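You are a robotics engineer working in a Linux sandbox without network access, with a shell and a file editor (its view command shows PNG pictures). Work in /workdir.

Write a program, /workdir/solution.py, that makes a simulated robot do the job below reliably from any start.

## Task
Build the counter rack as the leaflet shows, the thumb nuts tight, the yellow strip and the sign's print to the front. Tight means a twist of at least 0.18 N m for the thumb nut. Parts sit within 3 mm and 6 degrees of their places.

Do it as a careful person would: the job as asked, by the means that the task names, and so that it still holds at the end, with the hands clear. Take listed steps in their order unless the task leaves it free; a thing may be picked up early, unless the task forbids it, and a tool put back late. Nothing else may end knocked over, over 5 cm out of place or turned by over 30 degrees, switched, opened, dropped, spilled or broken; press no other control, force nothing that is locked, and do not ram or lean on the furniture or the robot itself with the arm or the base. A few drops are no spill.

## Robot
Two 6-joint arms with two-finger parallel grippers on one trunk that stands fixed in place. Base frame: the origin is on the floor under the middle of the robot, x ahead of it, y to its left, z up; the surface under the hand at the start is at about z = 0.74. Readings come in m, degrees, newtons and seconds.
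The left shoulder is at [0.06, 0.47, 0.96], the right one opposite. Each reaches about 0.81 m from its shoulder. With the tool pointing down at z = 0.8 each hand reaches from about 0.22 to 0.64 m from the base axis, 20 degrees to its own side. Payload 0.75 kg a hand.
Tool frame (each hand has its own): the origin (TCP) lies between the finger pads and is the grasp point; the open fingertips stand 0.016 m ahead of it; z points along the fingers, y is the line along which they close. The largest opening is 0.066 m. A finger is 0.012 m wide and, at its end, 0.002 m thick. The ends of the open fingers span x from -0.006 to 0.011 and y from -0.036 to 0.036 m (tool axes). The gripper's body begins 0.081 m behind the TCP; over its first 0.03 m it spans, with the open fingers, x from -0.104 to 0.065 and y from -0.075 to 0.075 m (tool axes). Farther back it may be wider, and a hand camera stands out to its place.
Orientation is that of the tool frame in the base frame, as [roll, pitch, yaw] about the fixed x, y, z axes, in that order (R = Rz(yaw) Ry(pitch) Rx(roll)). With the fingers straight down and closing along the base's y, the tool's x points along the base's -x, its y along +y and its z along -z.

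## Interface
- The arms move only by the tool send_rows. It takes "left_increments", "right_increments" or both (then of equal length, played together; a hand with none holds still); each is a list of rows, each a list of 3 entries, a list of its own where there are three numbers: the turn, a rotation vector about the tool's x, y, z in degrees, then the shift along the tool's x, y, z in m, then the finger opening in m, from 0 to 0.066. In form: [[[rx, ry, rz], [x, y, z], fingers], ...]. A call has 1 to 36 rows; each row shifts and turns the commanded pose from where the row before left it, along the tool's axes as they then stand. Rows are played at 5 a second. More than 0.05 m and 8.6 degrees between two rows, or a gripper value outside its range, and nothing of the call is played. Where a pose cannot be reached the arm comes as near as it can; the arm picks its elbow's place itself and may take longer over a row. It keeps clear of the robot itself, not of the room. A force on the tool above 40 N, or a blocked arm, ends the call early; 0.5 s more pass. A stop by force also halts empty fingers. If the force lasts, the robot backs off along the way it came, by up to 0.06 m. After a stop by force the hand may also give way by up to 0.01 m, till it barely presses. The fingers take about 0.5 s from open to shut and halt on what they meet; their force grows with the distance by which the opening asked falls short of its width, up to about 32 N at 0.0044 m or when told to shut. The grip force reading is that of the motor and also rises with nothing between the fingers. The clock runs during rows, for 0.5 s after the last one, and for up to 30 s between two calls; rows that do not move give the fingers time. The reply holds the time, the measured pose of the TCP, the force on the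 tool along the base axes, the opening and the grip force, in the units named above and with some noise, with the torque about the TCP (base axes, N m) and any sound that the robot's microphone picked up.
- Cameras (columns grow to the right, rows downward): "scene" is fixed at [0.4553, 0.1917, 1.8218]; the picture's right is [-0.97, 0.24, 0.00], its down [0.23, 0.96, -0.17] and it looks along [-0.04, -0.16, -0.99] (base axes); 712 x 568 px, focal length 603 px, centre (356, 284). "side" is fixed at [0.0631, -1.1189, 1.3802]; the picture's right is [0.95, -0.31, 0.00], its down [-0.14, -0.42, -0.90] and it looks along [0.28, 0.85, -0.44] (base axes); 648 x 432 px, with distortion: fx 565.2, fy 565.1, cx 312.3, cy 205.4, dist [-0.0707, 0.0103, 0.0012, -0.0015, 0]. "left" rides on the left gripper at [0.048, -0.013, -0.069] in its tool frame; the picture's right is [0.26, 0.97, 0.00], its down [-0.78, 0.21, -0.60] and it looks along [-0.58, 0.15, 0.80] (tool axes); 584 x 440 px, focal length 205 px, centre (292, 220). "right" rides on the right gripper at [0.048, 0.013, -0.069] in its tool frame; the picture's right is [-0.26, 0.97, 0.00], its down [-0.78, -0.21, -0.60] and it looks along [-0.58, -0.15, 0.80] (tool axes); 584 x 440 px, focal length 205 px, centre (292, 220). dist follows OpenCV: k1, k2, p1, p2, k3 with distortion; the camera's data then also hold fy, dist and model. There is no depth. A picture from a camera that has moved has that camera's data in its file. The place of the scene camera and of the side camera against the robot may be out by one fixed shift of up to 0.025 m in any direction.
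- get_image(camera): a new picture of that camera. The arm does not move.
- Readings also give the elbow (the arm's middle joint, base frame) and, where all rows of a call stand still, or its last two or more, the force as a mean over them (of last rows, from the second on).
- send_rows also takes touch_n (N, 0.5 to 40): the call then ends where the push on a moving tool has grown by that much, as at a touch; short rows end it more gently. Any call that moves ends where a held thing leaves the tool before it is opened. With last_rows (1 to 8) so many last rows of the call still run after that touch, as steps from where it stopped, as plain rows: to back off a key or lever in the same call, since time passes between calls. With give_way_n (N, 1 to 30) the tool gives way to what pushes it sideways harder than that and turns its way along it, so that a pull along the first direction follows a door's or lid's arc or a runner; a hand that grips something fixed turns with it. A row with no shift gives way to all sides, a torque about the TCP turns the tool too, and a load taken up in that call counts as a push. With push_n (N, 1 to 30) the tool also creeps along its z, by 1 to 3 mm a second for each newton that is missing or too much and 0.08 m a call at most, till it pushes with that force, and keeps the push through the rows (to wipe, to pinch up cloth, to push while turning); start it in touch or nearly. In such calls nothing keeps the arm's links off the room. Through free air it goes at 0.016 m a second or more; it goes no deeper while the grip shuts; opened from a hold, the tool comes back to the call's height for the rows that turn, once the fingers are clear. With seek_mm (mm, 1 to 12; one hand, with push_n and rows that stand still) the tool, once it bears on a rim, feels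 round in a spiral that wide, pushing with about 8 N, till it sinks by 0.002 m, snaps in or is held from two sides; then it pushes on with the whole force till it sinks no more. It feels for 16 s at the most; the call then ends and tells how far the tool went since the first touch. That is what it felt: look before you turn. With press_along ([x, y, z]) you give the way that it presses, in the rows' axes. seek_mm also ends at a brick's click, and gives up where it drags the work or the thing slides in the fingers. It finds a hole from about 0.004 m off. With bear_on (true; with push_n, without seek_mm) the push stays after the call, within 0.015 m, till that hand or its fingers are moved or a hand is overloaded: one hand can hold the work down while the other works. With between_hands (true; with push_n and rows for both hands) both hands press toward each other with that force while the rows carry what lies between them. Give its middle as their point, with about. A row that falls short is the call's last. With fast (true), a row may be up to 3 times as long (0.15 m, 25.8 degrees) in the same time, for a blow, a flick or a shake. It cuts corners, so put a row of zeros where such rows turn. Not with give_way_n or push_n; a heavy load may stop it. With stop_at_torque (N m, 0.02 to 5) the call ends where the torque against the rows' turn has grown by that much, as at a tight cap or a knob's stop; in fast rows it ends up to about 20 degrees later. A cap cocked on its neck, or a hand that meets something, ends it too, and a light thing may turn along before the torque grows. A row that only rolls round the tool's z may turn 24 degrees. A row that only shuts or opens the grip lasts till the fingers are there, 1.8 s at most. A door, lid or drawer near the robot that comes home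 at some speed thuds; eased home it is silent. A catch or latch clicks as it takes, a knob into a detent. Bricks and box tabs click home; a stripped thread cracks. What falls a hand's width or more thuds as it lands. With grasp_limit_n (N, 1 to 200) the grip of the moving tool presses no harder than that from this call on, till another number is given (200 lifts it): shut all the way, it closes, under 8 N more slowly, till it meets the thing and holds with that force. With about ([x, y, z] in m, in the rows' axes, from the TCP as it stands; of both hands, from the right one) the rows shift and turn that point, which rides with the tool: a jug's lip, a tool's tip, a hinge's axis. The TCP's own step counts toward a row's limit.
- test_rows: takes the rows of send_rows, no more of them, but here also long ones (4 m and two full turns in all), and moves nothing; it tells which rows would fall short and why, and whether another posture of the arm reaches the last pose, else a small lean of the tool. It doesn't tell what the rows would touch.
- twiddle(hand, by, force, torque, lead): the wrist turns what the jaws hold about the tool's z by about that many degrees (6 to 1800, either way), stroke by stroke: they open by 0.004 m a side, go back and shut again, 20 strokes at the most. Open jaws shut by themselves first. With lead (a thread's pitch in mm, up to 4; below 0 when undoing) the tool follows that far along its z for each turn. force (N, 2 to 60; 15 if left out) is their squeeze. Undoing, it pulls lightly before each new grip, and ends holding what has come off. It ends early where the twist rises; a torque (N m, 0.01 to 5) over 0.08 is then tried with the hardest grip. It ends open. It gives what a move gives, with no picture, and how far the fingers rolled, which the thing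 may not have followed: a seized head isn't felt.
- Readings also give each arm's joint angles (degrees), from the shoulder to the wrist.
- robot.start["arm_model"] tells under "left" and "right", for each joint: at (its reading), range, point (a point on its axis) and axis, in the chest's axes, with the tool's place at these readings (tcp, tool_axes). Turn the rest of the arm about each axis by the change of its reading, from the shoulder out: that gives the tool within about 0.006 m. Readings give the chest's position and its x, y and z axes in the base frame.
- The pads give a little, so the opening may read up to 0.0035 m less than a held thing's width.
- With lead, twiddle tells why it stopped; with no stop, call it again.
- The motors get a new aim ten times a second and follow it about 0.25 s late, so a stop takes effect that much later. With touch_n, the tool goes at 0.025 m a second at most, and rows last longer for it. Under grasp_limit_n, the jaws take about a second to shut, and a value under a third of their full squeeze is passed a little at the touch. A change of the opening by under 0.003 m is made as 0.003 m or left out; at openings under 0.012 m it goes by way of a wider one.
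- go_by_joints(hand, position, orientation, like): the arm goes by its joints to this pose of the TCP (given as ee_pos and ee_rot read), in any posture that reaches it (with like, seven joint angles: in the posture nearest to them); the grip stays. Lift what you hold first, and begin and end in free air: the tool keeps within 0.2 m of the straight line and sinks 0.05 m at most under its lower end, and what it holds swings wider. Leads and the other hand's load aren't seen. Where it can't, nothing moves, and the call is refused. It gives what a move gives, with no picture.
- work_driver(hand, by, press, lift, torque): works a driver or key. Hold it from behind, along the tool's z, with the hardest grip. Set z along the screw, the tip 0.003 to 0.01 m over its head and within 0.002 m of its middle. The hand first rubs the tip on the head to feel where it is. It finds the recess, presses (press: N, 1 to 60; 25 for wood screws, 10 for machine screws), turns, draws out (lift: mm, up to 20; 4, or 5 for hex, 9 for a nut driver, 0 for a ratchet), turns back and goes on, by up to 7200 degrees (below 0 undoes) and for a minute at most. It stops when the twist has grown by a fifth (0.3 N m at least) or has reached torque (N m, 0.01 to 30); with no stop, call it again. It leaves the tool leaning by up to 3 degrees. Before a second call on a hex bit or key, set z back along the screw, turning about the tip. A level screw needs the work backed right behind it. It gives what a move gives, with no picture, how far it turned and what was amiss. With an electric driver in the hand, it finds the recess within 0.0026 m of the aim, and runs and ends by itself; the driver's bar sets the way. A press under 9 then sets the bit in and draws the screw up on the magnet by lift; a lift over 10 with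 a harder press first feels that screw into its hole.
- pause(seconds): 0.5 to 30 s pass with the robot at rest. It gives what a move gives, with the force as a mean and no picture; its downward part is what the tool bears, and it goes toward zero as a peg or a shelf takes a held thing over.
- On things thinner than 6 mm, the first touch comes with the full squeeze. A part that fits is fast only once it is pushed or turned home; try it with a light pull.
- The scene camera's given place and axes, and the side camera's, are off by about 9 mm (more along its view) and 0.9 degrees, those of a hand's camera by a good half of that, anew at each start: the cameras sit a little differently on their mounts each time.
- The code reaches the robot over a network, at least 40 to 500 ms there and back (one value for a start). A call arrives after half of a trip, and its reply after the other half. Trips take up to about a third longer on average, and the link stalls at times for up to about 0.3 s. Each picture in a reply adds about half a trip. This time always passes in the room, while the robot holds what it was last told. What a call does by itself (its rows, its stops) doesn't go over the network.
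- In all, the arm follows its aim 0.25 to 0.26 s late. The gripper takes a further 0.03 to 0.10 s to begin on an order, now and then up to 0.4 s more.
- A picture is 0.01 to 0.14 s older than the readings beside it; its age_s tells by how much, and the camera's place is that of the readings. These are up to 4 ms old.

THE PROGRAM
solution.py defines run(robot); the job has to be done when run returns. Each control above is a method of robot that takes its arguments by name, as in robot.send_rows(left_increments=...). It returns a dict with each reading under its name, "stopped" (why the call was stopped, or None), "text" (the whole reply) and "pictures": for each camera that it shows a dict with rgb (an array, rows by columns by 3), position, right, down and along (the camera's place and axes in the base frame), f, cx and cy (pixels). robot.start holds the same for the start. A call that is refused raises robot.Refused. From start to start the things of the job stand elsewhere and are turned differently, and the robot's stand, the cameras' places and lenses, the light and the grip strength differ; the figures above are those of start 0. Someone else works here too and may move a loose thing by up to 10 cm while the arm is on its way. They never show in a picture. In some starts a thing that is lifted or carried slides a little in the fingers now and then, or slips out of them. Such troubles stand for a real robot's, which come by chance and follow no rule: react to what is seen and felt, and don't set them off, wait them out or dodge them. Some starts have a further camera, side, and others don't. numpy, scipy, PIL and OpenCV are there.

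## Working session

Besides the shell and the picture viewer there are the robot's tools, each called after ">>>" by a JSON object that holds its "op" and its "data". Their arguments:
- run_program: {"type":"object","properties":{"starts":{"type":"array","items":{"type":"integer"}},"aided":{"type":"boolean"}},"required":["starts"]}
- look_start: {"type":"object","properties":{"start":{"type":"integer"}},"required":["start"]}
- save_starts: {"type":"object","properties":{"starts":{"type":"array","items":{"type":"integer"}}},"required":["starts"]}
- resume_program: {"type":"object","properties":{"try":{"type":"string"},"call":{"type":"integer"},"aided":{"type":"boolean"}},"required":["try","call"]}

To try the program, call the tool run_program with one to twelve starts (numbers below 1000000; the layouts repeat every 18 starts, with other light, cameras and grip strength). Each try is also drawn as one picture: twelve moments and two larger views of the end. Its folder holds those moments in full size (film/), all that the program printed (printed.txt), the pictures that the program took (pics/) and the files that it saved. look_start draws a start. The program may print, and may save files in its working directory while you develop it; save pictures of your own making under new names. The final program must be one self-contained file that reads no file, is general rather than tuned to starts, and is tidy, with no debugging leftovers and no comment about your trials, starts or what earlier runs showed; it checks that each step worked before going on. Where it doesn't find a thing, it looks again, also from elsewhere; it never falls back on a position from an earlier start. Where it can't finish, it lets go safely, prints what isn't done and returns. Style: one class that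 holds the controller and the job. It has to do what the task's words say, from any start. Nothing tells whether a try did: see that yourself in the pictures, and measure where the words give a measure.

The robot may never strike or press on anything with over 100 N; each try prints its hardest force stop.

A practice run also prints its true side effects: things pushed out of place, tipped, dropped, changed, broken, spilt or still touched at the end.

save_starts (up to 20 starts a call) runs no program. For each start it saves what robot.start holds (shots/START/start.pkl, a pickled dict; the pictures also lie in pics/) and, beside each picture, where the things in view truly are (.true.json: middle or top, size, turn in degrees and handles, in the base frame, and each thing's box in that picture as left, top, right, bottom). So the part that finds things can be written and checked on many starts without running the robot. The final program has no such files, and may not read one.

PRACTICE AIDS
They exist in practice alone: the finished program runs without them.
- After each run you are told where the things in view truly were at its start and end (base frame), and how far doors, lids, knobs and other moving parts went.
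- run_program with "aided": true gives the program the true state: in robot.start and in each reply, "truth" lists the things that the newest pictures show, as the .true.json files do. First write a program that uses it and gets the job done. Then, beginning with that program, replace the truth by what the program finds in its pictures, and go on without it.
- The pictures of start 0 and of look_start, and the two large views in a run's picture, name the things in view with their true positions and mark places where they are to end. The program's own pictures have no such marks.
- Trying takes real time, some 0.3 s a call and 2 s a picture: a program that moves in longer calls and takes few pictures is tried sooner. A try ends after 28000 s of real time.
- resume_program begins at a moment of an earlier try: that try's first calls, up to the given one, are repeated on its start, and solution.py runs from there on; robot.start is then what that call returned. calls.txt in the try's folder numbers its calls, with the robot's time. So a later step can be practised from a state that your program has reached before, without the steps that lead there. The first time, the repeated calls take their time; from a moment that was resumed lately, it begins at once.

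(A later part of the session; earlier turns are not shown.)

```bash
cd /workdir/src; cat p3_parts.py p3b_survey.py p4_styles.py | cut -c1-220
```

```text
def finger_outline(opening):
    lines = []
    for side in (1, -1):
        scale, gap = np.array([1, side, 1]) * MM, np.array([0, side * opening / 2, 0])
        for start, end, inward in (((8.76, 3.74, 13), (18.39, 24.74, -35), (-1, 0, 0)),
                                   ((-2.59, 0.4, 12), (-23.26, 6.13, -45), (0, side, 0))):
            lines.append(line(gap + scale * start, gap + scale * end, inward, -BRIGHT, 2.5 * MM))
    return np.vstack(lines)


def mask_fingers(view, tool, opening):
    """Marks the part of a hand camera's picture that its own fingers cover."""
    covered = np.zeros(view.free.shape, np.uint8)
    for side in (1, -1):
        corners = np.array([(-23.3, 6.1, -45), (-1.5, 0, 16), (8.2, 0, 16), (8.2, 2.4, 16), (18.4, 24.7, -35),
                            (26, 4, -45), (26, 40, -45)]) * [1, side, 1] * MM + [0, side * opening / 2, 0]
        low, tip, inner, outer, high, near, far = project(view, apply(tool, corners))
        down, out = 1500 * unit(low - tip), 1500 * unit(high - outer)
        for polygon in ([low + down, tip, inner, outer, high + out, high + out + down],
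                        [near, near + 1500 * unit(far - near), near + down]):
            cv2.fillPoly(covered, [np.round(polygon).astype(np.int32)], 1)
    view.free = cv2.dilate(covered, np.ones((7, 7), np.uint8)) == 0


def grid(*axes):
    return np.stack(np.meshgrid(*axes, indexing="ij"), -1).reshape(-1, len(axes))


def surface_points(solids, spacing=0.016):
    points = []
    for solid in solids:
        local = grid(*(np.linspace(-h, h, int(2 * h / spacing) + 2) for h in solid.half))
        local = local[(np.abs(local) > solid.half - 1e-9).sum(1) > solid.round]
        if solid.round:
            local[:, :2] = unit(local[:, :2]) * solid.half[0]
        points.append(apply(solid.frame, local))
    return np.vstack(points)


def distances(points, solids, most=0.04):
    """Each point's distance from the nearest solid, negative inside it, up to a limit."""
    least = np.full(len(points), most)
    for solid in solids:
        extent = np.abs(solid.frame[:3, :3]) @ solid.half + most
        near = np.flatnonzero(points[:, 2] < solid.frame[2, 3] + extent[2])
        near = near[(np.abs(points[near] - solid.frame[:3, 3]) < extent).all(1)]
        if len(near):
            local = apply(inverse(solid.frame), points[near])
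            if solid.round:
                beyond = np.c_[norm(local[:, :2]), np.abs(local[:, 2])] - solid.half[1:]
            else:
                beyond = np.abs(local) - solid.half
            least[near] = np.minimum(least[near], norm(np.maximum(beyond, 0)) + np.minimum(beyond.max(1), 0))
    return least


HAND_SOLIDS = [box((-0.02, 0, -0.11), (0.085, 0.075, 0.03)), box((0, 0, -0.18), (0.035, 0.035, 0.05)),
               box((0.05, 0, -0.072), (0.015, 0.03, 0.01)), box((0.004, 0, -0.055), (0.032, 0.06, 0.026)),
               box((0.003, 0, -0.008), (0.016, 0.03, 0.024))]
BODY_POINTS = surface_points(HAND_SOLIDS[:3], 0.02)


def hand_points(opening):
    """Points on the fingers, the camera and the body of a gripper, in the tool frame."""
    share, across, outer, side = grid(np.linspace(0, 1, 13), (0, 0.5, 1), (0, 1), (1, -1)).T
    low, high = -2 - 26 * share, 8 + 20 * share
    thick = 7 * share + outer * (2.4 + 25 * share)
    fingers = np.c_[low + across * (high - low), side * (opening / MM / 2 + thick), 16 - 72 * share]
    knuckles = grid((-30, 0, 36), np.array([-1, 1]) * (opening / MM / 2 + 35), (-50, -65))
    return np.vstack([fingers * MM, knuckles * MM, BODY_POINTS])


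def gripping(point, yaw=0.0, lean=0.0, roll=0.0):
    """Tool pose that pinches a point from above: headed, rolled sideways, and leant over its camera."""
    return pose(point) @ turn(2, yaw) @ turn(0, roll) @ turn(1, lean) @ turn(0, np.pi) @ pose(-PINCH)


# The parts.
HALF_LENGTH, HALF_DEPTH = 0.125, 0.08
PLATE, SEAT = 0.014, 0.016
SOCKETS = [(x, y) for x in (-0.095, 0.095) for y in (0.048, -0.048)]
SOCKET_TOP, SOCKET_BORE, SOCKET_RADIUS = 0.038, 0.0119, 0.0147
PEGS = [(-0.06, -0.068), (0.06, -0.068)]
PEG_TOP, PEG_BORE, PEG_RADIUS = 0.037, 0.0049, 0.0077
BOARD = 0.01
POST_RADIUS, POST_SHOULDER, POST_TOP, STUD_RADIUS = 0.01, 0.124, 0.138, 0.003
PAN_HEIGHT, PAN_WALL, PAN_FLOOR, HOLE_RADIUS = 0.017, 0.0028, 0.003, 0.0045
SLOT_Y, SLOT_TOP, SLOT_HALF, STRIP_HALF = 0.0708, 0.022, (0.064, 0.005), (0.1, 0.0062)
NUT_RADIUS, NUT_HEIGHT, NECK_RADIUS, NECK_HEIGHT = 0.0136, 0.0305, 0.0107, 0.0175
WIRE, GUARD_BAR = 0.003, 0.055
SIGN_HALF, SIGN_HEIGHT, SIGN_THICKNESS = 0.06, 0.075, 0.003

TUBES = ([(x, y, SOCKET_TOP, SOCKET_BORE, SOCKET_RADIUS) for x, y in SOCKETS]
         + [(x, y, PEG_TOP, PEG_BORE, PEG_RADIUS) for x, y in PEGS])
BASE_SOLIDS = ([box((0, 0, PLATE / 2), (HALF_LENGTH, HALF_DEPTH, PLATE / 2))]
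               + [drum(x, y, PLATE, top, radius) for x, y, top, _, radius in TUBES])
PAN_SOLIDS = ([box((0, 0, PAN_FLOOR / 2), (HALF_LENGTH, HALF_DEPTH, PAN_FLOOR / 2)),
               box((0, SLOT_Y, SLOT_TOP / 2), (*SLOT_HALF, SLOT_TOP / 2))]
              + [box((side * (HALF_LENGTH - MM), 0, PAN_HEIGHT / 2), (MM, HALF_DEPTH, PAN_HEIGHT / 2))
                 for side in (1, -1)]
              + [box((0, side * (HALF_DEPTH - MM), PAN_HEIGHT / 2), (HALF_LENGTH, MM, PAN_HEIGHT / 2))
                 for side in (1, -1)])
POST_SOLIDS = [drum(0, 0, 0, POST_SHOULDER, POST_RADIUS), drum(0, 0, POST_SHOULDER, POST_TOP, STUD_RADIUS)]
NUT_SOLIDS = [drum(0, 0, 0, NECK_HEIGHT, NECK_RADIUS), drum(0, 0, NECK_HEIGHT, NUT_HEIGHT, NUT_RADIUS)]
GUARD_SOLIDS = ([box((0, 0, GUARD_BAR), (0.06 + WIRE, WIRE, WIRE))] + [drum(x, 0, 0, GUARD_BAR, WIRE) for x, _ in PEGS])
SIGN_SOLIDS = [box((0, 0, SIGN_HEIGHT / 2), (SIGN_HALF, SIGN_THICKNESS / 2, SIGN_HEIGHT / 2))]


def unhidden(edges, eye, solids):
    edges = np.vstack(edges)
    return edges[~hidden(edges[:, :3], eye, solids)]


def silhouette(low, high, eye, height):
    """Of the lower and upper edge of an upright wall, the samples that stand out against the background."""
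    return np.vstack([edge[facing(edge, eye) == (eye[2] > level) ^ upper]
                      for edge, level, upper in ((low, height[0], False), (high, height[1], True))])


def drum_outline(low, high, radius, eye, contrast, count=24):
    ends = [ring((0, 0, z), radius, contrast, count) for z in (low, high)]
    edges = [silhouette(*ends, eye, (low, high))]
    if norm(eye[:2]) > 1.5 * radius:
        edges.append(rod((0, 0, low), (0, 0, high), radius, eye, contrast, 3 * MM))
    return np.vstack(edges)


def base_outline(eye):
    edges = [rectangle((0, 0, PLATE), HALF_LENGTH, HALF_DEPTH, BLUE)]
    for x, y, top, bore, radius in TUBES:
        count = int(2000 * radius)
        rim = ring((x, y, top), radius, BRIGHT, count)
        edges += [ring((x, y, top), bore, -BRIGHT, count), rim[facing(rim, eye)]]
    return unhidden(edges, eye, BASE_SOLIDS)


def block_outline(centre, half_x, half_y, low, high, eye, backdrop, foot):
    """A block's edges: its top is brighter than its sides and differs from the backdrop as given."""
    top, bottom = (rectangle((*centre, z), half_x, half_y, contrast) for z, contrast in ((high, BRIGHT), (low, foot)))
    near = facing(top, eye)
    top[~near, 9:] = backdrop
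    return np.vstack([top, bottom[near]])


def pan_outline(eye):
    rim, floor = (rectangle((0, 0, z), HALF_LENGTH - PAN_WALL, HALF_DEPTH - PAN_WALL, sign * BRIGHT)
                  for z, sign in ((PAN_HEIGHT, -1), (PAN_FLOOR, 1)))
    far = ~facing(rim, eye)
    edges = [block_outline((0, 0), HALF_LENGTH, HALF_DEPTH, 0, PAN_HEIGHT, eye, BLUE, ANY), rim[far], floor[far],
             block_outline((0, SLOT_Y), *SLOT_HALF, PAN_FLOOR, SLOT_TOP, eye, ANY, -BRIGHT)]
    edges += [ring((x, y, PAN_FLOOR), HOLE_RADIUS, ANY, 16) for x, y in SOCKETS]
    if eye[1] < -HALF_DEPTH - 0.05 * norm(eye):
        wall = shift(0, -HALF_DEPTH, PAN_HEIGHT / 2) @ turn(0, np.pi / 2)
        edges.append(placed(wall, rectangle((0, 0, 0), *STRIP_HALF, YELLOW, 4 * MM)))
    return unhidden(edges, eye, PAN_SOLIDS)


def post_outline(eye):
    foot = ring((0, 0, 0), POST_RADIUS, ANY)
    edges = [ring((0, 0, POST_SHOULDER), POST_RADIUS, BLUE, 32), foot[facing(foot, eye)]]
    if norm(eye[:2]) > 2 * POST_RADIUS:
        edges += [rod((0, 0, 0), (0, 0, POST_SHOULDER), POST_RADIUS, eye, ANY),
                  rod((0, 0, POST_SHOULDER + 4 * MM), (0, 0, POST_TOP - MM), STUD_RADIUS, eye, ANY)]
    return unhidden(edges, eye, POST_SOLIDS)


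def nut_outline(eye):
    head = drum_outline(NECK_HEIGHT, NUT_HEIGHT, NUT_RADIUS, eye, RED)
    neck = drum_outline(0, NECK_HEIGHT, NECK_RADIUS, eye, RED)
    beyond = [eye + 2 * (edge[:, :3] - eye) for edge in (head, neck)]
    return np.vstack([head[~hidden(beyond[0], eye, NUT_SOLIDS[:1])], neck[~hidden(beyond[1], eye, NUT_SOLIDS[1:])]])


def cap(centre, outward, eye, contrast):
    """The outline of the round end of a wire."""
    towards = unit(eye - centre)
    ahead = unit(outward - outward @ towards * towards)
    frame = pose(centre, np.array([ahead, np.cross(towards, ahead), towards]).T)
    return placed(frame, ring(np.zeros(3), WIRE, contrast, 14)[[-2, -1, 0, 1]])


def guard_outline(eye):
    edges = [rod((-0.057, 0, GUARD_BAR), (0.057, 0, GUARD_BAR), WIRE, eye, ANY, 3 * MM)]
    bar = moved(shift(z=GUARD_BAR) @ turn(1, np.pi / 2), [drum(0, 0, -0.062, 0.062, WIRE + MM)])
    for x, _ in PEGS:
        foot = ring((x, 0, 0), WIRE, ANY, 12)
        edges += [unhidden([rod((x, 0, 0), (x, 0, GUARD_BAR), WIRE, eye, ANY, 3 * MM), foot[facing(foot, eye)]], eye, bar),
                  cap(np.array([x, 0, GUARD_BAR]), np.array([x, 0, 0.06]), eye, ANY)]
    return np.vstack(edges)


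def sign_outline(eye):
    upright = shift(z=SIGN_HEIGHT / 2) @ turn(0, np.pi / 2)
    local, half = apply(inverse(upright), eye), SIGN_THICKNESS / 2
    faces = [rectangle((0, 0, z), SIGN_HALF, SIGN_HEIGHT / 2, YELLOW, 3 * MM) for z in (-half, half)]
    edges = [silhouette(*faces, local, (-half, half))]
    if local[2] > 0.25 * norm(local):
        edges.append(rectangle((0, -0.0045, half), 0.036, 0.0115, RED, 3 * MM))
    return placed(upright, np.vstack(edges))


def board_outline(half_x, half_y, eye):
    return silhouette(*(rectangle((0, 0, z), half_x, half_y, -BRIGHT) for z in (0, BOARD)), eye, (0, BOARD))


def post_board_outline(eye):
    return board_outline(0.115, 0.085, eye)


def sign_board_outline(eye):
    return board_outline(0.1, 0.05, eye)


KINDS = {
    "base": (base_outline, BASE_SOLIDS),
    "pan": (pan_outline, PAN_SOLIDS),
    "post": (post_outline, POST_SOLIDS),
    "nut": (nut_outline, NUT_SOLIDS),
    "guard": (guard_outline, GUARD_SOLIDS),
    "sign": (sign_outline, SIGN_SOLIDS),
    "post board": (post_board_outline, [box((0, 0, BOARD / 2), (0.115, 0.085, BOARD / 2))]
                   + [drum(x, 0.045, BOARD, 0.024, 0.0135) for x in (-0.084, -0.028, 0.028, 0.084)]),
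    "sign board": (sign_board_outline, [box((0, 0, BOARD / 2), (0.1, 0.05, BOARD / 2)),
                                              box((0, 0.028, 0.02), (0.04, 0.006, 0.01))]
                   + [drum(x, -0.025, BOARD, 0.034, 0.0075) for x, _ in PEGS]),
    "leaflet": (None, [box((0, 0, 0.135), (0.21, 0.1, 0.135))]),
}


def make_part(kind, place):
    outline, solids = KINDS[kind]
    return SimpleNamespace(kind=kind, place=place, outline=outline, solids=solids, points=surface_points(solids),
                           fitted=False)


def joined(main, others):
    """One part made of a main part and others that are fixed to it."""
    members = [(inverse(main.place) @ part.place, part) for part in [main] + others]

    def outline(eye):
        edges = [placed(local, part.outline(apply(inverse(local), eye))) for local, part in members]
        return unhidden(edges, eye, [solid for local, part in members for solid in moved(local, part.solids)])

    return SimpleNamespace(kind=main.kind, place=main.place, outline=outline, members=members)

# A plan is a picture redrawn from above, with a cell for each spot of the table.
CELL = 0.004
PLAN_CORNER, PLAN_SHAPE = np.array([0.1, -0.7]), (210, 375)


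def make_plan(view, height):
    """The view's colours against those of the table, and which cells are seen and lie on the table."""
    spots = np.c_[PLAN_CORNER + CELL * grid(*map(np.arange, PLAN_SHAPE)), np.full(np.prod(PLAN_SHAPE), height)]
    pixels = project(view, spots)
    seen = in_sight(view, pixels).reshape(PLAN_SHAPE)
    tone = sample(view.tone, pixels.reshape(*PLAN_SHAPE, 2))
    warm = seen & (tone @ BLUE < np.quantile((tone @ BLUE)[seen], 0.3))
    tone -= np.median(tone[warm], 0)
    wood = seen & (np.abs(tone @ BLUE) < 0.14) & (tone @ RED < 0.12)
    top = cv2.convexHull(np.argwhere(max(patches(wood, 5), key=np.sum))[:, ::-1].astype(np.int32))
    table = cv2.fillConvexPoly(np.zeros(PLAN_SHAPE, np.uint8), top, 1) > 0
    return SimpleNamespace(tone=tone, seen=seen, wood=wood, table=table, spots=spots.reshape(*PLAN_SHAPE, 3))


def patches(mask, least):
    """The connected regions of a mask that are at least this many cells wide."""
    count, labels = cv2.connectedComponents(cv2.morphologyEx(mask.astype(np.uint8), cv2.MORPH_OPEN,
                                                             np.ones((least, least), np.uint8)))
    return [labels == label for label in range(1, count)]


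def best_rectangle(plan, contrast, step, half, taken):
    """The place of a rectangle whose sides best follow edges of this contrast, away from what is taken.

    The edges' flux through the sides is summed up as their divergence over the area.
    """
    image = cv2.GaussianBlur(plan.tone @ contrast, (0, 0), 1.2)
    change = np.array(np.gradient(image)) * plan.seen
    change /= np.hypot(np.hypot(*change), step / 6)
    flux = -np.gradient(change[0], axis=0) - np.gradient(change[1], axis=1)
    blocked = ~plan.table | (distances(plan.spots.reshape(-1, 3), taken) < -2 * MM).reshape(PLAN_SHAPE)
    image = (flux * CELL / (4 * sum(half)) - blocked * CELL ** 2 / np.prod(half)).astype(np.float32)
    offsets, best = CELL * (grid(np.arange(81), np.arange(81)) - 40), (-np.inf, None)
    for yaw in np.arange(-180, 0, 3) * DEG:
        beyond = (np.abs(offsets @ turn(2, yaw)[:2, :2]) - half).max(1).reshape(81, 81)
        scores = cv2.filter2D(image, -1, np.clip(0.5 - beyond / CELL, 0, 1))
        if scores.max() > best[0]:
            best = scores.max(), shift(*plan.spots.reshape(-1, 3)[scores.argmax(), :2], TABLE) @ turn(2, yaw)
    return best


def table_edge(plan):
    """How far ahead of the robot the table begins."""
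    middle = plan.wood & plan.table & (np.abs(plan.spots[..., 1]) < 0.3)
    return PLAN_CORNER[0] + CELL * np.quantile(middle.argmax(0)[middle.any(0)], 0.3)


def leaflet_place(plan):
    """The middle of the leaflet's foot, which is the near edge of the largest white patch."""
    white = plan.seen & (plan.tone @ BLUE > 0.15) & (plan.tone @ BRIGHT > 0) & plan.table
    spots = plan.spots[max(patches(cv2.dilate(white.astype(np.uint8), np.ones((3, 3), np.uint8)), 5), key=np.sum)]
    foot = spots[spots[:, 0] < spots[:, 0].min() + 0.03]
    return shift(foot[:, 0].min(), (foot[:, 1].min() + foot[:, 1].max()) / 2, TABLE) @ turn(2, -np.pi / 2)


# How each part is handled: its grips with their costs, the turns that leave it the same, the opening of
# the fingers, the height from which it is viewed and to which it is lifted, and its play (mm, degrees).
ROUND = np.arange(0, 360, 15) * DEG
STYLES = {
    "guard": SimpleNamespace(
        grips=[(abs(lean) / 30 + abs(roll) / 15, gripping((0, 0, GUARD_BAR), yaw, lean * DEG, roll * DEG))
               for yaw in (0, np.pi) for lean in (0, -10, 10) for roll in (0, -6, 6, -12, 12)],
        spins=(0.0,), opening=0.024, hover=0.07, lift=0.04, dip=0, swivel=2, play=((2, 0.5, 1), (2, 1, 1))),
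    "post": SimpleNamespace(
        grips=[(lean / 30, gripping((0, 0, 0.11 - max(0, lean - 30) * MM), 0, lean * DEG)) for lean in range(0, 70, 5)],
        spins=ROUND, opening=0.038, hover=0.06, lift=0.03, dip=0, swivel=0, play=((1, 0.4, 1), (1, 1.5, 0))),
    "pan": SimpleNamespace(
        grips=[(abs(lean) / 30, gripping((0, PAN_WALL / 2 - HALF_DEPTH, 0.0115), yaw, lean * DEG))
               for yaw in (0, np.pi) for lean in (0, -10, 10)],
        spins=(0.0,), opening=0.024, hover=0.08, lift=0.045, dip=0.0, swivel=2, play=((2, 1, 2), (5, 2, 1.5))),
    "nut": SimpleNamespace(
        grips=[(lean / 30, gripping((0, 0, 0.025), 0, lean * DEG)) for lean in range(0, 45, 4)],
        spins=ROUND, opening=0.042, hover=0.05, lift=0.03, dip=0, swivel=0, play=((1.5, 0.5, 1), (1.5, 2, 0))),
    "sign": SimpleNamespace(
        grips=[(abs(lean) / 30 + abs(roll) / 8, gripping((0, 0, 0.066), yaw, lean * DEG, roll * DEG))
               for yaw in (0, np.pi) for lean in (0, -12, 12, -24, 24) for roll in (0, -4, 4, -8, 8)],
        spins=(0.0,), opening=0.024, hover=0.06, lift=0.035, dip=0, swivel=2, play=((2, 0.5, 1.5), (3, 2, 1))),
}
```

```bash
cd /workdir/src; cat p5_control.py
```

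```text
class RackBuilder:
    """Controls both arms, measures with the cameras and does the job."""

    def __init__(self, robot):
        self.robot = robot
        self.reading = robot.start
        self.parts = []
        self.arms = {}
        for hand in HANDS:
            self.arms[hand] = SimpleNamespace(grip=OPEN, offset=np.zeros(6), rated_mount=None, mount=None,
                                              held=None, hold=None)
            self.lose_aim(hand)

    # ---------------------------------------------------------------- readings

    def read_pose(self, hand):
        rotation = Rotation.from_euler("xyz", self.reading[hand + "_ee_rot"], degrees=True)
        return pose(self.reading[hand + "_ee_pos"], rotation.as_matrix())

    def read_joints(self, hand):
        return backward(hand, self.read_pose(hand))

    def joints(self, hand):
        return self.read_joints(hand) + self.arms[hand].offset

    def tool(self, hand):
        return forward(hand, self.joints(hand))

    def opening(self, hand):
        return self.reading[hand + "_opening"]

    # ---------------------------------------------------------------- moving

    def rows_to(self, hand, aim, pieces):
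        """Rows that take the commanded pose to these joint aims, rounded as the robot rounds them."""
        arm, rows = self.arms[hand], []
        for left in range(pieces, 0, -1):
            step = to_twist(inverse(arm.command) @ forward(hand, aim)) / left
            turning, shifting = np.round(step[3:] / DEG, 2), np.round(step[:3], 4)
            rows.append([turning.tolist(), shifting.tolist(), arm.grip])
            arm.command = arm.command @ from_twist(np.r_[shifting, turning * DEG])
        arm.aim = np.array(aim)
        return rows

    def play(self, aims, rest=0, **options):
        """Sends one or both arms through lists of joint aims; tells whether all rows were played."""
        rows = {hand + "_increments": [] for hand in aims}
        for targets in zip(*aims.values()):
            steps = np.array([to_twist(inverse(self.arms[hand].command) @ forward(hand, aim))
                              for hand, aim in zip(aims, targets)])
            pieces = 1 + int(max(norm(steps[:, :3]).max() / 0.049, norm(steps[:, 3:]).max() / (8.4 * DEG)))
            for hand, aim in zip(aims, targets):
                rows[hand + "_increments"] += self.rows_to(hand, aim, pieces)
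        for hand in aims:
            rows[hand + "_increments"] += [[[0, 0, 0], [0, 0, 0], self.arms[hand].grip]] * rest
        for first in range(0, max(map(len, rows.values())), 36):
            self.reading = self.robot.send_rows(**{key: part[first:first + 36] for key, part in rows.items()},
                                                **options)
            if self.reading["stopped"] or any("out of reach" in key for key in self.reading):
                for hand in aims:
                    self.lose_aim(hand)
                return False
        return True

    def lose_aim(self, hand):
        """After a call that left the commanded pose unknown, takes it to be where the arm rests."""
        arm = self.arms[hand]
        arm.goal, arm.way, arm.bias, arm.aim_known = self.joints(hand), np.zeros(6), np.zeros(6), False
        arm.aim = self.aim_for(hand, arm.goal)
        arm.command = forward(hand, arm.aim)

    def regain_aim(self, hand):
        """Lets the robot's own planner take up the aim, which makes the commanded pose known again."""
        arm = self.arms[hand]
        angles = Rotation.from_matrix(arm.command[:3, :3]).as_euler("xyz", degrees=True)
        self.reading = self.robot.go_by_joints(hand=hand, position=arm.command[:3, 3].tolist(),
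                                               orientation=angles.tolist())
        arm.aim_known = not self.reading["stopped"]

    def aim_for(self, hand, q):
        arm = self.arms[hand]
        return q - arm.offset + lag(q, arm.way) + arm.bias

    def aims_along(self, paths, speed):
        """Aims for paths of true joint angles, easing in and out and leading each joint by its friction."""
        effort = 1e-9
        for hand, path in paths.items():
            tools = [forward(hand, q) for q in path]
            steps = np.array([to_twist(inverse(a) @ b) for a, b in zip(tools, tools[1:])])
            effort = np.maximum(effort, np.maximum(norm(steps[:, :3]) / (0.2 * speed), norm(steps[:, 3:]) / (8 * DEG)))
        done = np.r_[0, np.cumsum(effort)]
        count = int(done[-1]) + 3
        pace = np.minimum(1, np.minimum(np.arange(1, count + 1) / 2, np.arange(count, 0, -1) / 3))
        aims = {hand: [] for hand in paths}
        for hand, path in paths.items():
            arm = self.arms[hand]
            for mark in np.cumsum(pace) / pace.sum() * done[-1]:
                q = np.array([np.interp(mark, done, column) for column in np.transpose(path)])
                arm.way = np.clip(arm.way + (q - arm.goal) / (0.06 * DEG), -1, 1)
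                arm.goal = q
                aims[hand].append(self.aim_for(hand, q))
        return aims

    def follow(self, paths, speed=0.2, rest=1, **options):
        return self.play(self.aims_along(paths, speed), rest, **options)

    def planned(self, hand):
        """The pose that the tool was last sent to."""
        return forward(hand, self.arms[hand].goal)

    def straight(self, hand, goal):
        start = self.planned(hand)
        count = 2 + int(norm(to_twist(inverse(start) @ goal) * [1, 1, 1, 0.15, 0.15, 0.15]) / 0.01)
        return [backward(hand, blend(start, goal, share)) for share in np.linspace(0, 1, count)]

    def move(self, hand, goal, speed=0.08, **options):
        return self.follow({hand: self.straight(hand, goal)}, speed, **options)

    def settle(self, hand, goal, point=PINCH, across=0.7 * MM, angle=0.8 * DEG):
        """Brings a point of the tool frame to where the goal has it.

        The joints stick, so small nudges don't work. The arm backs off upwards and comes again with
        every joint turning, which repeats well, and takes the last miss into account.
        """
        arm, q = self.arms[hand], backward(hand, goal)
        weights = 1 / np.array([across, across, 2 * MM, angle, angle, angle])
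        rates = jacobian(hand, q, apply(goal, point)) * weights[:, None]
        run = q - backward(hand, self.raised(hand, goal, goal[2, 3] + 0.008))
        limit = (3 if arm.held else 1.2) * DEG

        def miss(target):
            tool = self.tool(hand)
            return np.r_[apply(target, point) - apply(tool, point), to_twist(target @ inverse(tool))[3:]] * weights

        for attempt in range(6):
            error = miss(goal)
            if max(norm(error[:2]), abs(error[2]), norm(error[3:])) < 1 + 0.15 * attempt:
                if norm(q - arm.goal) > 1e-6:
                    arm.bias, arm.goal = arm.bias + arm.goal - q, q
                return True
            way = np.where(np.abs(run) > 0.1 * DEG, np.sign(run), np.where(arm.way < 0, -1, 1))
            step = np.linalg.solve(rates.T @ rates + np.eye(6) / DEG ** 2, rates.T @ miss(self.planned(hand)))
            arm.bias = np.clip(arm.bias + (0.9 if attempt < 2 else 0.6) * step * (arm.way == way), -limit, limit)
            start = q - way * np.maximum(np.abs(run), 0.45 * DEG)
            aims = [aim for leg in ([arm.goal, start], [start, q]) for aim in self.aims_along({hand: leg}, 0.03)[hand]]
            if not self.play({hand: aims}, rest=2):
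                break
        return False

    def press(self, hand, force, point=PINCH, steps=4):
        """Leads the joints by as much as makes this force at a point of the tool frame, then lets up."""
        arm, q = self.arms[hand], self.joints(hand)
        lead = jacobian(hand, q, apply(forward(hand, q), point))[:3].T @ force / STIFFNESS
        full = q - arm.offset + lag(q, np.clip(lead / (0.3 * DEG), -1, 1)) + arm.bias + lead
        return self.play({hand: np.linspace(arm.aim, full, steps + 1)[1:]}, rest=2)

    def relax(self, hand):
        """Takes the aim back to where the arm stands, so that it presses no more."""
        arm = self.arms[hand]
        arm.goal, arm.way = self.joints(hand), np.zeros(6)
        self.play({hand: np.linspace(arm.aim, self.aim_for(hand, arm.goal), 4)[1:]})

    def set_grip(self, hand, opening, **options):
        self.arms[hand].grip = float(np.clip(opening, 0, OPEN))
        self.play({hand: [self.arms[hand].aim]}, rest=1, **options)

    # ---------------------------------------------------------------- keeping clear

    def obstacles(self, hand, ignore=()):
        solids = [box((0.6, 0, TABLE - 0.05), (0.45, 1, 0.05))]
        for part in self.parts:
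            if part is not self.arms[hand].held and not any(part is other for other in ignore):
                solids += moved(part.place, part.solids)
        return solids + moved(self.tool(OTHER[hand]), HAND_SOLIDS)

    def clearances(self, hand, tools, opening, ignore=(), loaded=True):
        """How far the hand, with what it holds, is from everything else at each of these poses."""
        arm, points = self.arms[hand], hand_points(opening)
        if arm.held and loaded:
            points = np.vstack([points, apply(arm.hold, arm.held.points)])
        swept = np.vstack([apply(tool, points) for tool in tools])
        return distances(swept, self.obstacles(hand, ignore)).reshape(len(tools), -1).min(1)

    def raised(self, hand, tool, height):
        """The pose lifted to a height and drawn towards the shoulder as far as the reach demands."""
        lifted = shift(z=max(0, height - tool[2, 3])) @ tool
        wrist = to_wrist(hand, lifted)
        reach = max(REACH - 0.01, norm(to_wrist(hand, tool)))
        excess = norm(wrist[:2]) - np.sqrt(max(reach ** 2 - wrist[2] ** 2, 0.01))
        return shift(*(-max(excess, 0) * unit(wrist[:2]))) @ lifted

    def route(self, hand, start, goal, height):
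        up, down = ([backward(hand, self.raised(hand, tool, z))
                     for z in np.linspace(tool[2, 3], height, 1 + max(0, int((height - tool[2, 3]) / 0.01)))]
                    for tool in (start, goal))
        count = 2 + int(np.abs(up[-1] - down[-1]).max() / (3 * DEG))
        return up + list(np.linspace(up[-1], down[-1], count)) + down[::-1]

    def travel(self, hand, goal, grip=None, speed=0.2, rest=2):
        """Goes to a pose through free air by the lowest route that keeps clear of everything known."""
        arm, start = self.arms[hand], self.planned(hand)
        opening = max(self.opening(hand), grip or 0)
        routes = []
        for height in np.r_[0, np.arange(min(start[2, 3], goal[2, 3]) + 0.02, 1.12, 0.02)]:
            path = self.route(hand, start, goal, height)
            tools = np.array([forward(hand, q) for q in path])
            gaps = self.clearances(hand, tools, opening)
            # Near its ends a route may pass closer to things, as far as the ends themselves do.
            needed = np.min([gaps[end] - 3 * MM + 0.4 * norm(tools[:, :2, 3] - tools[end, :2, 3])
                             + 0.04 * norm(tools[:, :3, 0] - tools[end, :3, 0]) for end in (0, -1)], 0)
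            routes.append(((gaps - np.minimum(needed, 0.025)).min(), path))
            if routes[-1][0] >= 0:
                break
        margin, path = max(routes, key=lambda route: route[0])
        if margin < -0.012:
            raise RuntimeError("the %s hand has no clear way" % hand)
        if not arm.aim_known:
            self.regain_aim(hand)
        if not arm.held:
            arm.bias = np.zeros(6)
        arm.grip = arm.grip if grip is None else grip
        if not self.follow({hand: path}, speed, rest):
            raise RuntimeError("the %s arm was stopped on its way" % hand)

    def park(self, hand):
        self.travel(hand, pointing(hand, (0.28, 0.68 * SIDE[hand], 1.05), np.pi), rest=0)

    # ---------------------------------------------------------------- seeing

    def picture(self, camera):
        return self.robot.get_image(camera=camera)["pictures"][camera]

    def look(self, hand):
        """A view from a hand's camera, with the camera and the tool at their true poses."""
        arm, picture = self.arms[hand], self.picture(hand)
        if arm.rated_mount is None:
            arm.mount = arm.rated_mount = inverse(self.read_pose(hand)) @ camera_pose(picture)
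        joints = backward(hand, camera_pose(picture) @ inverse(arm.rated_mount))
        tool = forward(hand, joints + arm.offset)
        view = make_view(picture, tool @ arm.mount)
        view.hand, view.joints, view.tool, view.opening = hand, joints, tool, self.opening(hand)
        mask_fingers(view, tool, view.opening)
        return view

    def screens(self, hand, *ignore):
        """The solids that may hide something from a hand's camera."""
        for holder, arm in self.arms.items():
            if arm.held:
                arm.held.place = self.tool(holder) @ arm.hold
        return moved(self.tool(OTHER[hand]), HAND_SOLIDS) + [
            solid for part in self.parts if not any(part is other for other in ignore)
            for solid in moved(part.place, part.solids)]

    def vantage(self, hand, points, span, yaw=0, lean=0, ignore=(), side=None):
        """A clear pose from which the hand's camera sees all the points above its fingers.

        It comes as near as it can to this distance, heading (from the shoulder's side) and lean, in degrees.
        """
        points = np.reshape(points, (-1, 3))
        centre, screens = points.mean(0), self.screens(hand, *ignore)
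        inward = heading(SHOULDER[hand] - centre if side is None else side)
        options = grid((0, 0.03, 0.06, 0.1), (0, 30, -30, 60, -60, 90, -90, 180), np.arange(0, 80, 8),
                       (0, 20, -20, 40, -40, 65, -65))
        costs = np.abs(options - [0, 0, lean, 0]) @ [30, 1 / 40, 1 / 12, 1 / 45]
        for farther, spin, tilt, swing in options[np.argsort(costs, kind="stable")]:
            spot = LENS + (span + farther) * np.array([-0.16, 0, 1])
            tool = (pose(centre) @ turn(2, inward + swing * DEG) @ turn(1, tilt * DEG)
                    @ turn(2, (yaw + spin - swing) * DEG) @ turn(0, np.pi) @ pose(-spot))
            x, y, z = (apply(inverse(tool), points) - LENS).T
            if ((x < 0.14 * z) & (x > -0.5 * z) & (np.abs(y) < 0.6 * z)).all() and reachable(hand, tool, REACH - 0.012):
                eye = apply(tool, LENS)
                covered = hidden(points + 0.016 * unit(eye - points), eye, screens).any()
                if not covered and self.clearances(hand, [tool], OPEN) > 0.025:
                    return tool
        raise RuntimeError("the %s hand can't get a view" % hand)

    def find_mount(self, hand, views):
        """Finds from the fingers' outline how the camera sits on the hand."""
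        arm = self.arms[hand]
        for view in views:
            view.camera, view.free, view.slopes = arm.rated_mount, np.ones_like(view.free), {}
        outline, basis = (lambda eye: finger_outline(views[0].opening)), spread(np.eye(4), arm.rated_mount, 5, 0.35)
        start = seek(views, outline, np.eye(4), basis, scales=(10, 7, 5, 3, 2, 1.5))
        found = fit(views, outline, np.eye(4), basis, start=start)
        if found.share < 0.6:
            raise RuntimeError("the %s fingers aren't seen" % hand)
        arm.mount = inverse(found.place) @ arm.rated_mount
        arm.fingers = (arm.mount, found.information / len(views))

    def solve_offsets(self, base, sightings):
        """Fits joint offsets, camera mounts and the base's place to views of the base; gives the misfits."""
        def root(information, floor):
            return np.linalg.inv(np.linalg.cholesky(np.linalg.inv(information + np.eye(6)) + floor @ floor.T))

        def unpack(x):
            for i, hand in enumerate(HANDS):
                arm = self.arms[hand]
                arm.offset = x[12 * i:12 * i + 6]
                if arm.rated_mount is not None:
                    arm.mount = arm.rated_mount @ from_twist(x[12 * i + 6:12 * i + 12])
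            base.place = shift(*x[24:27]) @ first @ turn(2, x[27])

        def residuals(x):
            unpack(x)
            terms = [weight @ to_twist(inverse(seen) @ inverse(forward(hand, q + self.arms[hand].offset)
                                                               @ self.arms[hand].mount) @ base.place)
                     for (hand, q, seen, _), weight in zip(sightings, weights)]
            terms += [weight @ to_twist(self.arms[hand].fingers[0] @ inverse(self.arms[hand].mount))
                      for hand, weight in finger_weights.items()]
            return np.r_[np.ravel(terms), x / scale]

        first = level(base.place, TABLE)
        scale = np.r_[np.tile(np.r_[[1.5 * DEG] * 6, [5 * MM] * 3, [0.35 * DEG] * 3], 2), 0.02, 0.02, 0.001, 0.1]
        weights = [root(information, spread(seen, np.eye(4), 0.5, 0.1)) for _, _, seen, information in sightings]
        finger_weights = {hand: root(self.arms[hand].fingers[1], spread(np.eye(4), np.eye(4), 0.3, 0.15))
                          for hand in {sighting[0] for sighting in sightings}}
        solution = least_squares(residuals, np.zeros(28), x_scale=scale, loss="soft_l1", f_scale=2)
        return norm(residuals(solution.x)[:6 * len(sightings)].reshape(-1, 6))

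    def calibrate(self, base):
        """Views the base from several sides with each hand to learn where the hands truly are."""
        sightings = []
        for hand in HANDS:
            for k, (roll, span, tilt) in enumerate(((0, 0.27, 0), (70, 0.22, 0), (140, 0.25, 16), (-90, 0.24, 8))):
                self.travel(hand, self.vantage(hand, base.place[:3, 3], span, SIDE[hand] * roll, tilt, [base]), OPEN)
                view = self.look(hand)
                if k == 0:
                    self.find_mount(hand, [view])
                    view.camera, view.slopes = view.tool @ self.arms[hand].mount, {}
                    mask_fingers(view, view.tool, view.opening)
                doubt = (10, 2.2) if k == 0 else (5, 1.2)
                basis = np.hstack([spread(base.place, view.camera, *doubt),
                                   spread(base.place, base.place, (doubt[0], doubt[0], 0), (0, 0, doubt[1]))])
                found = locate([view], base.outline, base.place, basis, self.screens(hand, base))
                if found.share > 0.45 and found.count > 80:
                    sightings.append((hand, view.joints, inverse(view.camera) @ found.place, found.information))
                    self.solve_offsets(base, sightings)
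                    self.arms[hand].goal = self.joints(hand)
            self.park(hand)
```

```bash
cd /workdir/src; cat p6_hands.py hook.py
```

```text
    # ---------------------------------------------------------------- handling

    def find(self, part, view, doubt, swivel):
        """Fits a resting part, which may be this far off (mm and degrees), to a view."""
        basis = spread(part.place, pose(part.place[:3, 3]), (doubt, doubt, 1), (0.2, 0.2, swivel))
        if part.kind in ("base", "pan"):
            basis = combined(basis, spread(part.place, view.camera, 1, 0.3))
        members = [member for _, member in getattr(part, "members", [(None, part)])]
        found = locate([view], part.outline, part.place, basis, self.screens(view.hand, *members))
        found.seen = found.count >= 15 and found.share >= 0.45
        if not found.seen:
            found.place, found.doubt = part.place, basis
        return found

    def sight(self, part, view, doubt=6.0, swivel=2.0):
        """Measures a resting part; tells whether it was seen."""
        found = self.find(part, view, doubt, swivel)
        part.place = found.place
        return found.seen

    def stance(self, hand, place, grip, opening, rise, spins=(0.0,), ignore=()):
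        """The best clear tool pose that grips a part at this place and can rise from it, with its cost."""
        best = np.inf, None
        for spin in spins:
            tools = [shift(z=z) @ place @ turn(2, spin) @ grip for z in (0, rise / 2, rise)]
            q = backward(hand, tools[0])
            cost = 0.3 * (q[5] / np.pi) ** 2 + 0.3 * q[3] ** 2
            if cost < best[0] and all(reachable(hand, tool) for tool in tools):
                gap = self.clearances(hand, tools[:2], opening, ignore, loaded=False).min()
                cost += 30 * max(0, 0.015 - gap)
                if gap > 2 * MM and cost < best[0]:
                    best = cost, tools[0]
        return best

    def choose_grip(self, hand, part, seat, rise):
        """The grip that suits both the part's present place and its seat."""
        style, best = STYLES[part.kind], (np.inf, None, None)
        for cost, grip in sorted(style.grips, key=lambda option: option[0]):
            if cost >= best[0]:
                break
            put = self.stance(hand, seat, grip, style.opening, rise, style.spins, [part])
            if put[1] is not None:
                take = self.stance(hand, part.place, grip, style.opening, style.lift, style.spins, [part])
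                if cost + put[0] + take[0] < best[0]:
                    best = cost + put[0] + take[0], take[1], put[1] @ inverse(grip), grip
        if best[1] is None:
            raise RuntimeError("the %s hand has no grip for the %s" % (hand, part.kind))
        return best[1:]

    def pick(self, hand, part, tool, grip):
        """Takes a part with this grip and lifts it."""
        arm, style = self.arms[hand], STYLES[part.kind]
        part.place = tool @ inverse(grip)
        self.travel(hand, self.raised(hand, tool, tool[2, 3] + style.hover), style.opening)
        if not self.sight(part, self.look(hand), 4, style.swivel):
            raise RuntimeError("the %s isn't there" % part.kind)
        tool = part.place @ grip
        self.move(hand, shift(z=0.012) @ tool)
        self.settle(hand, shift(z=0.012) @ tool, across=MM)
        self.move(hand, shift(z=-style.dip) @ tool, 0.04)
        before = self.tool(hand)
        self.set_grip(hand, 0)
        local = inverse(before) @ part.place
        arm.held, arm.hold = part, shift(y=-apply(local, apply(grip, PINCH))[1]) @ local
        self.move(hand, shift(z=style.lift) @ self.planned(hand), 0.05)

    def check_hold(self, hand, view, wide=1.0):
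        """Measures with the hand's own camera how the held part sits in the fingers."""
        arm = self.arms[hand]
        guess = view.tool @ arm.hold
        basis = wide * spread(guess, view.tool @ pose(PINCH), *STYLES[arm.held.kind].play)
        found = locate([view], arm.held.outline, guess, basis, self.screens(hand, arm.held))
        found.seen = found.count >= 15 and found.share >= 0.4
        if not found.seen:
            found.place, found.doubt = guess, basis
        arm.hold = inverse(view.tool) @ found.place
        return found

    def watch(self, hand, target, doubt):
        """Measures with the other hand's camera where the held part is against its target."""
        arm, view = self.arms[hand], self.look(OTHER[hand])
        own = target.place
        target.place = target.watched
        reference = self.find(target, view, 1.5, 0.5)
        target.place, target.watched = own, reference.place
        change = reference.place @ inverse(own)
        guess = change @ self.tool(hand) @ arm.hold
        basis = combined(doubt, spread(guess, guess, 1.5, 0.4))
        screens = moved(change, self.screens(view.hand, arm.held))
        found = locate([view], arm.held.outline, guess, basis, screens)
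        found.seen = reference.seen and found.count >= 15 and found.share >= 0.4
        if found.seen:
            arm.hold = inverse(change @ self.tool(hand)) @ found.place
        return found

    def let_go(self, hand, rise):
        arm = self.arms[hand]
        self.relax(hand)
        arm.held.place = self.tool(hand) @ arm.hold
        opening, arm.held = STYLES[arm.held.kind].opening, None
        self.set_grip(hand, opening)
        self.move(hand, self.raised(hand, self.planned(hand), self.planned(hand)[2, 3] + rise))

import pickle, time, os
np.set_printoptions(precision=4, suppress=True, linewidth=170)
NAMES={'rack base':'base','top pan':'pan','rack post':'post','thumb nut':'nut','wire guard':'guard','price sign':'sign','post board':'post board','sign board':'sign board'}
def tw(M): t=to_twist(M); return np.r_[t[:3]*1e3,t[3:]/DEG].round(1)
class Spy:
    def __init__(s,robot): s.r=robot; s.start=robot.start; s.Refused=robot.Refused; s.n=0; s.calls=[]; s.truth=robot.start.get('truth')
    def __getattr__(s,name):
        def call(**kw):
            s.n+=1
            try: r=getattr(s.r,name)(**kw)
            except s.Refused as e:
                s.log('REFUSED',name,e); raise
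            if r.get('truth'): s.truth=r['truth']
            s.calls.append((s.n,name,kw,{k:v for k,v in r.items() if k not in('pictures',)}))
            if r.get('stopped'): s.log('STOP',name,r['stopped'])
            ex=[k for k in r if not k.startswith(('left_','right_','chest')) and k not in('t','stopped','text','pictures','truth','taken') and 'allow' not in k and not k.startswith('stop')]
            if ex: s.log('EXTRA',name,str({k:r[k] for k in ex})[:300])
            return r
        return call
    def log(s,*a):
        with open('log.txt','a') as f: print('[%d]'%s.n,*a,file=f)
DEV=[None]; _locate=locate
def locate(views,outline,place,basis,solids=()):
    f=_locate(views,outline,place,basis,solids); s=DEV[0]; name=outline.__name__.replace('_outline','')
    if s.tag!='cal':
        s.log('  fit',views[0].__dict__.get('hand'),name,f.count,round(f.share,2),'strain',round(f.strain,1),tw(inverse(place)@f.place),'sd',(norm(f.doubt[:3])*1e3).round(1))
        for v in views: s.draw(v,[(outline,f.place)],name,solids)
    return f
class Dev(RackBuilder):
    def __init__(s,robot):
        super().__init__(Spy(robot)); s.views=[]; s.tag=''; s.log=s.robot.log; DEV[0]=s
    def look(s,hand):
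        v=super().look(hand)
        s.views.append(dict(n=s.robot.n,hand=hand,tag=s.tag,camera=v.camera,tool=v.tool,joints=v.joints,opening=v.opening,focal=v.focal,centre=v.centre,
            parts=[(p.kind,p.place.copy()) for p in s.parts],hold={h:(a.held.kind,a.hold.copy()) if a.held else None for h,a in s.arms.items()},tools={h:s.tool(h) for h in HANDS},truth=s.robot.truth))
        v.n=s.robot.n
        return v
    def settle(s,hand,goal,point=PINCH,**kw):
        n=s.robot.n; e0=apply(s.tool(hand),point)-apply(goal,point); ok=super().settle(hand,goal,point,**kw)
        s.log('settle',hand,ok,s.robot.n-n,(e0*1e3).round(1),'->',((apply(s.tool(hand),point)-apply(goal,point))*1e3).round(1),tw(s.tool(hand)@inverse(goal))[3:]); return ok
    def draw(s,view,items,name,solids=()):
        im=cv2.resize((255*(view.rgb[...,::-1]/255.)**.7).astype(np.uint8),None,fx=2,fy=2,interpolation=cv2.INTER_CUBIC)
        for outline,place in items:
            _,px,_=edges_in(view,outline,place,solids)
            for u in px[in_sight(view,px)]: cv2.circle(im,tuple((((u+.5)*2-.5)*16).round().astype(int)),14,(0,255,0),-1,cv2.LINE_AA,4)
        cv2.imwrite('v%03d_%s.jpg'%(getattr(view,'n',0),name.replace(' ','')),im)
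    def true(s,kind,near=None):
        T=[t for t in s.robot.truth or [] if NAMES.get(t['name'])==kind]
        if near is not None: T=sorted(T,key=lambda t:norm(np.array(t['centre'][:2])-near[:2]))[:1]
        return [(t['centre'],t.get('yaw'),t.get('tilt'),t.get('foot_top_z')) for t in T]
    def state(s,hand,note=''):
        r=s.reading; s.log(note,hand,'tcp',s.tool(hand)[:3,3],'F',r.get(hand+'_mean force',r[hand+'_wrist_force']),'T',r[hand+'_wrist_torque'],'open',r[hand+'_opening'],r[hand+'_gripper_force'],'lag',((s.arms[hand].aim-s.read_joints(hand))/DEG).round(1))
    def true_parts(s,truth=None):
        out=[]
        for t in truth or s.robot.truth:
            k=NAMES.get(t['name'])
            if k: out.append(make_part(k,shift(t['centre'][0],t['centre'][1],t['centre'][2]-t['size'][2]/2 if k in('post','nut','guard','sign') else TABLE)@turn(2,t.get('yaw',0)*DEG)))
        return out
    def of(s,kind): return [p for p in s.parts if p.kind==kind]
    def checkpoint(s,name):
        st={k:v for k,v in s.__dict__.items() if k not in('robot','reading','views','log')}
        for p in s.parts: p.outline=None
        pickle.dump(st,open('ck_%s.pkl'%name,'wb'))
        for p in s.parts: p.outline=KINDS[p.kind][0]
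        s.log('CHECKPOINT',name)
    def restore(s,path):
        s.__dict__.update(pickle.load(open(path,'rb')))
        for p in s.parts:
            q=make_part(p.kind,p.place); p.outline,p.solids,p.points=q.outline,q.solids,q.points
    def dump(s):
        pickle.dump(s.views,open('views.pkl','wb')); pickle.dump(s.robot.calls,open('calls.pkl','wb'))
def run(robot):
    d=Dev(robot); t=time.time()
    try: experiment(d)
    except Exception:
        import traceback; print(traceback.format_exc()[-900:])
    finally: d.dump(); print('real',round(time.time()-t),'cpu',round(time.process_time()),'calls',d.robot.n)
def begin(s):
    for h in HANDS: s.park(h)
    s.picture('scene'); s.parts=s.true_parts(); s.truth0=s.robot.truth
    c=np.mean([p.place[:3,3] for p in s.of('post')],0)
    s.parts.append(make_part('leaflet',shift(c[0]+0.265,c[1]+0.285,TABLE)@turn(2,-np.pi/2)))
    if not s.of('post board'):
        P=s.of('post'); d=P[-1].place[:3,3]-P[0].place[:3,3]; d=d if d[1]<0 else -d
        s.parts.append(make_part('post board',shift(c[0],c[1],TABLE)@turn(2,heading(d))@shift(y=-.045)))
    if not s.of('sign board'): s.parts.append(make_part('sign board',s.of('guard')[0].place@shift(0,.025,-.01)))
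    base=s.of('base')[0]; true=base.place.copy(); s.tag='cal'
    s.calibrate(base)
    print('base err',tw(inverse(true)@base.place))
    for h in HANDS: print(h,(s.arms[h].offset/DEG).round(2),tw(inverse(s.arms[h].rated_mount)@s.arms[h].mount))
    s.checkpoint('cal')
    return base
```

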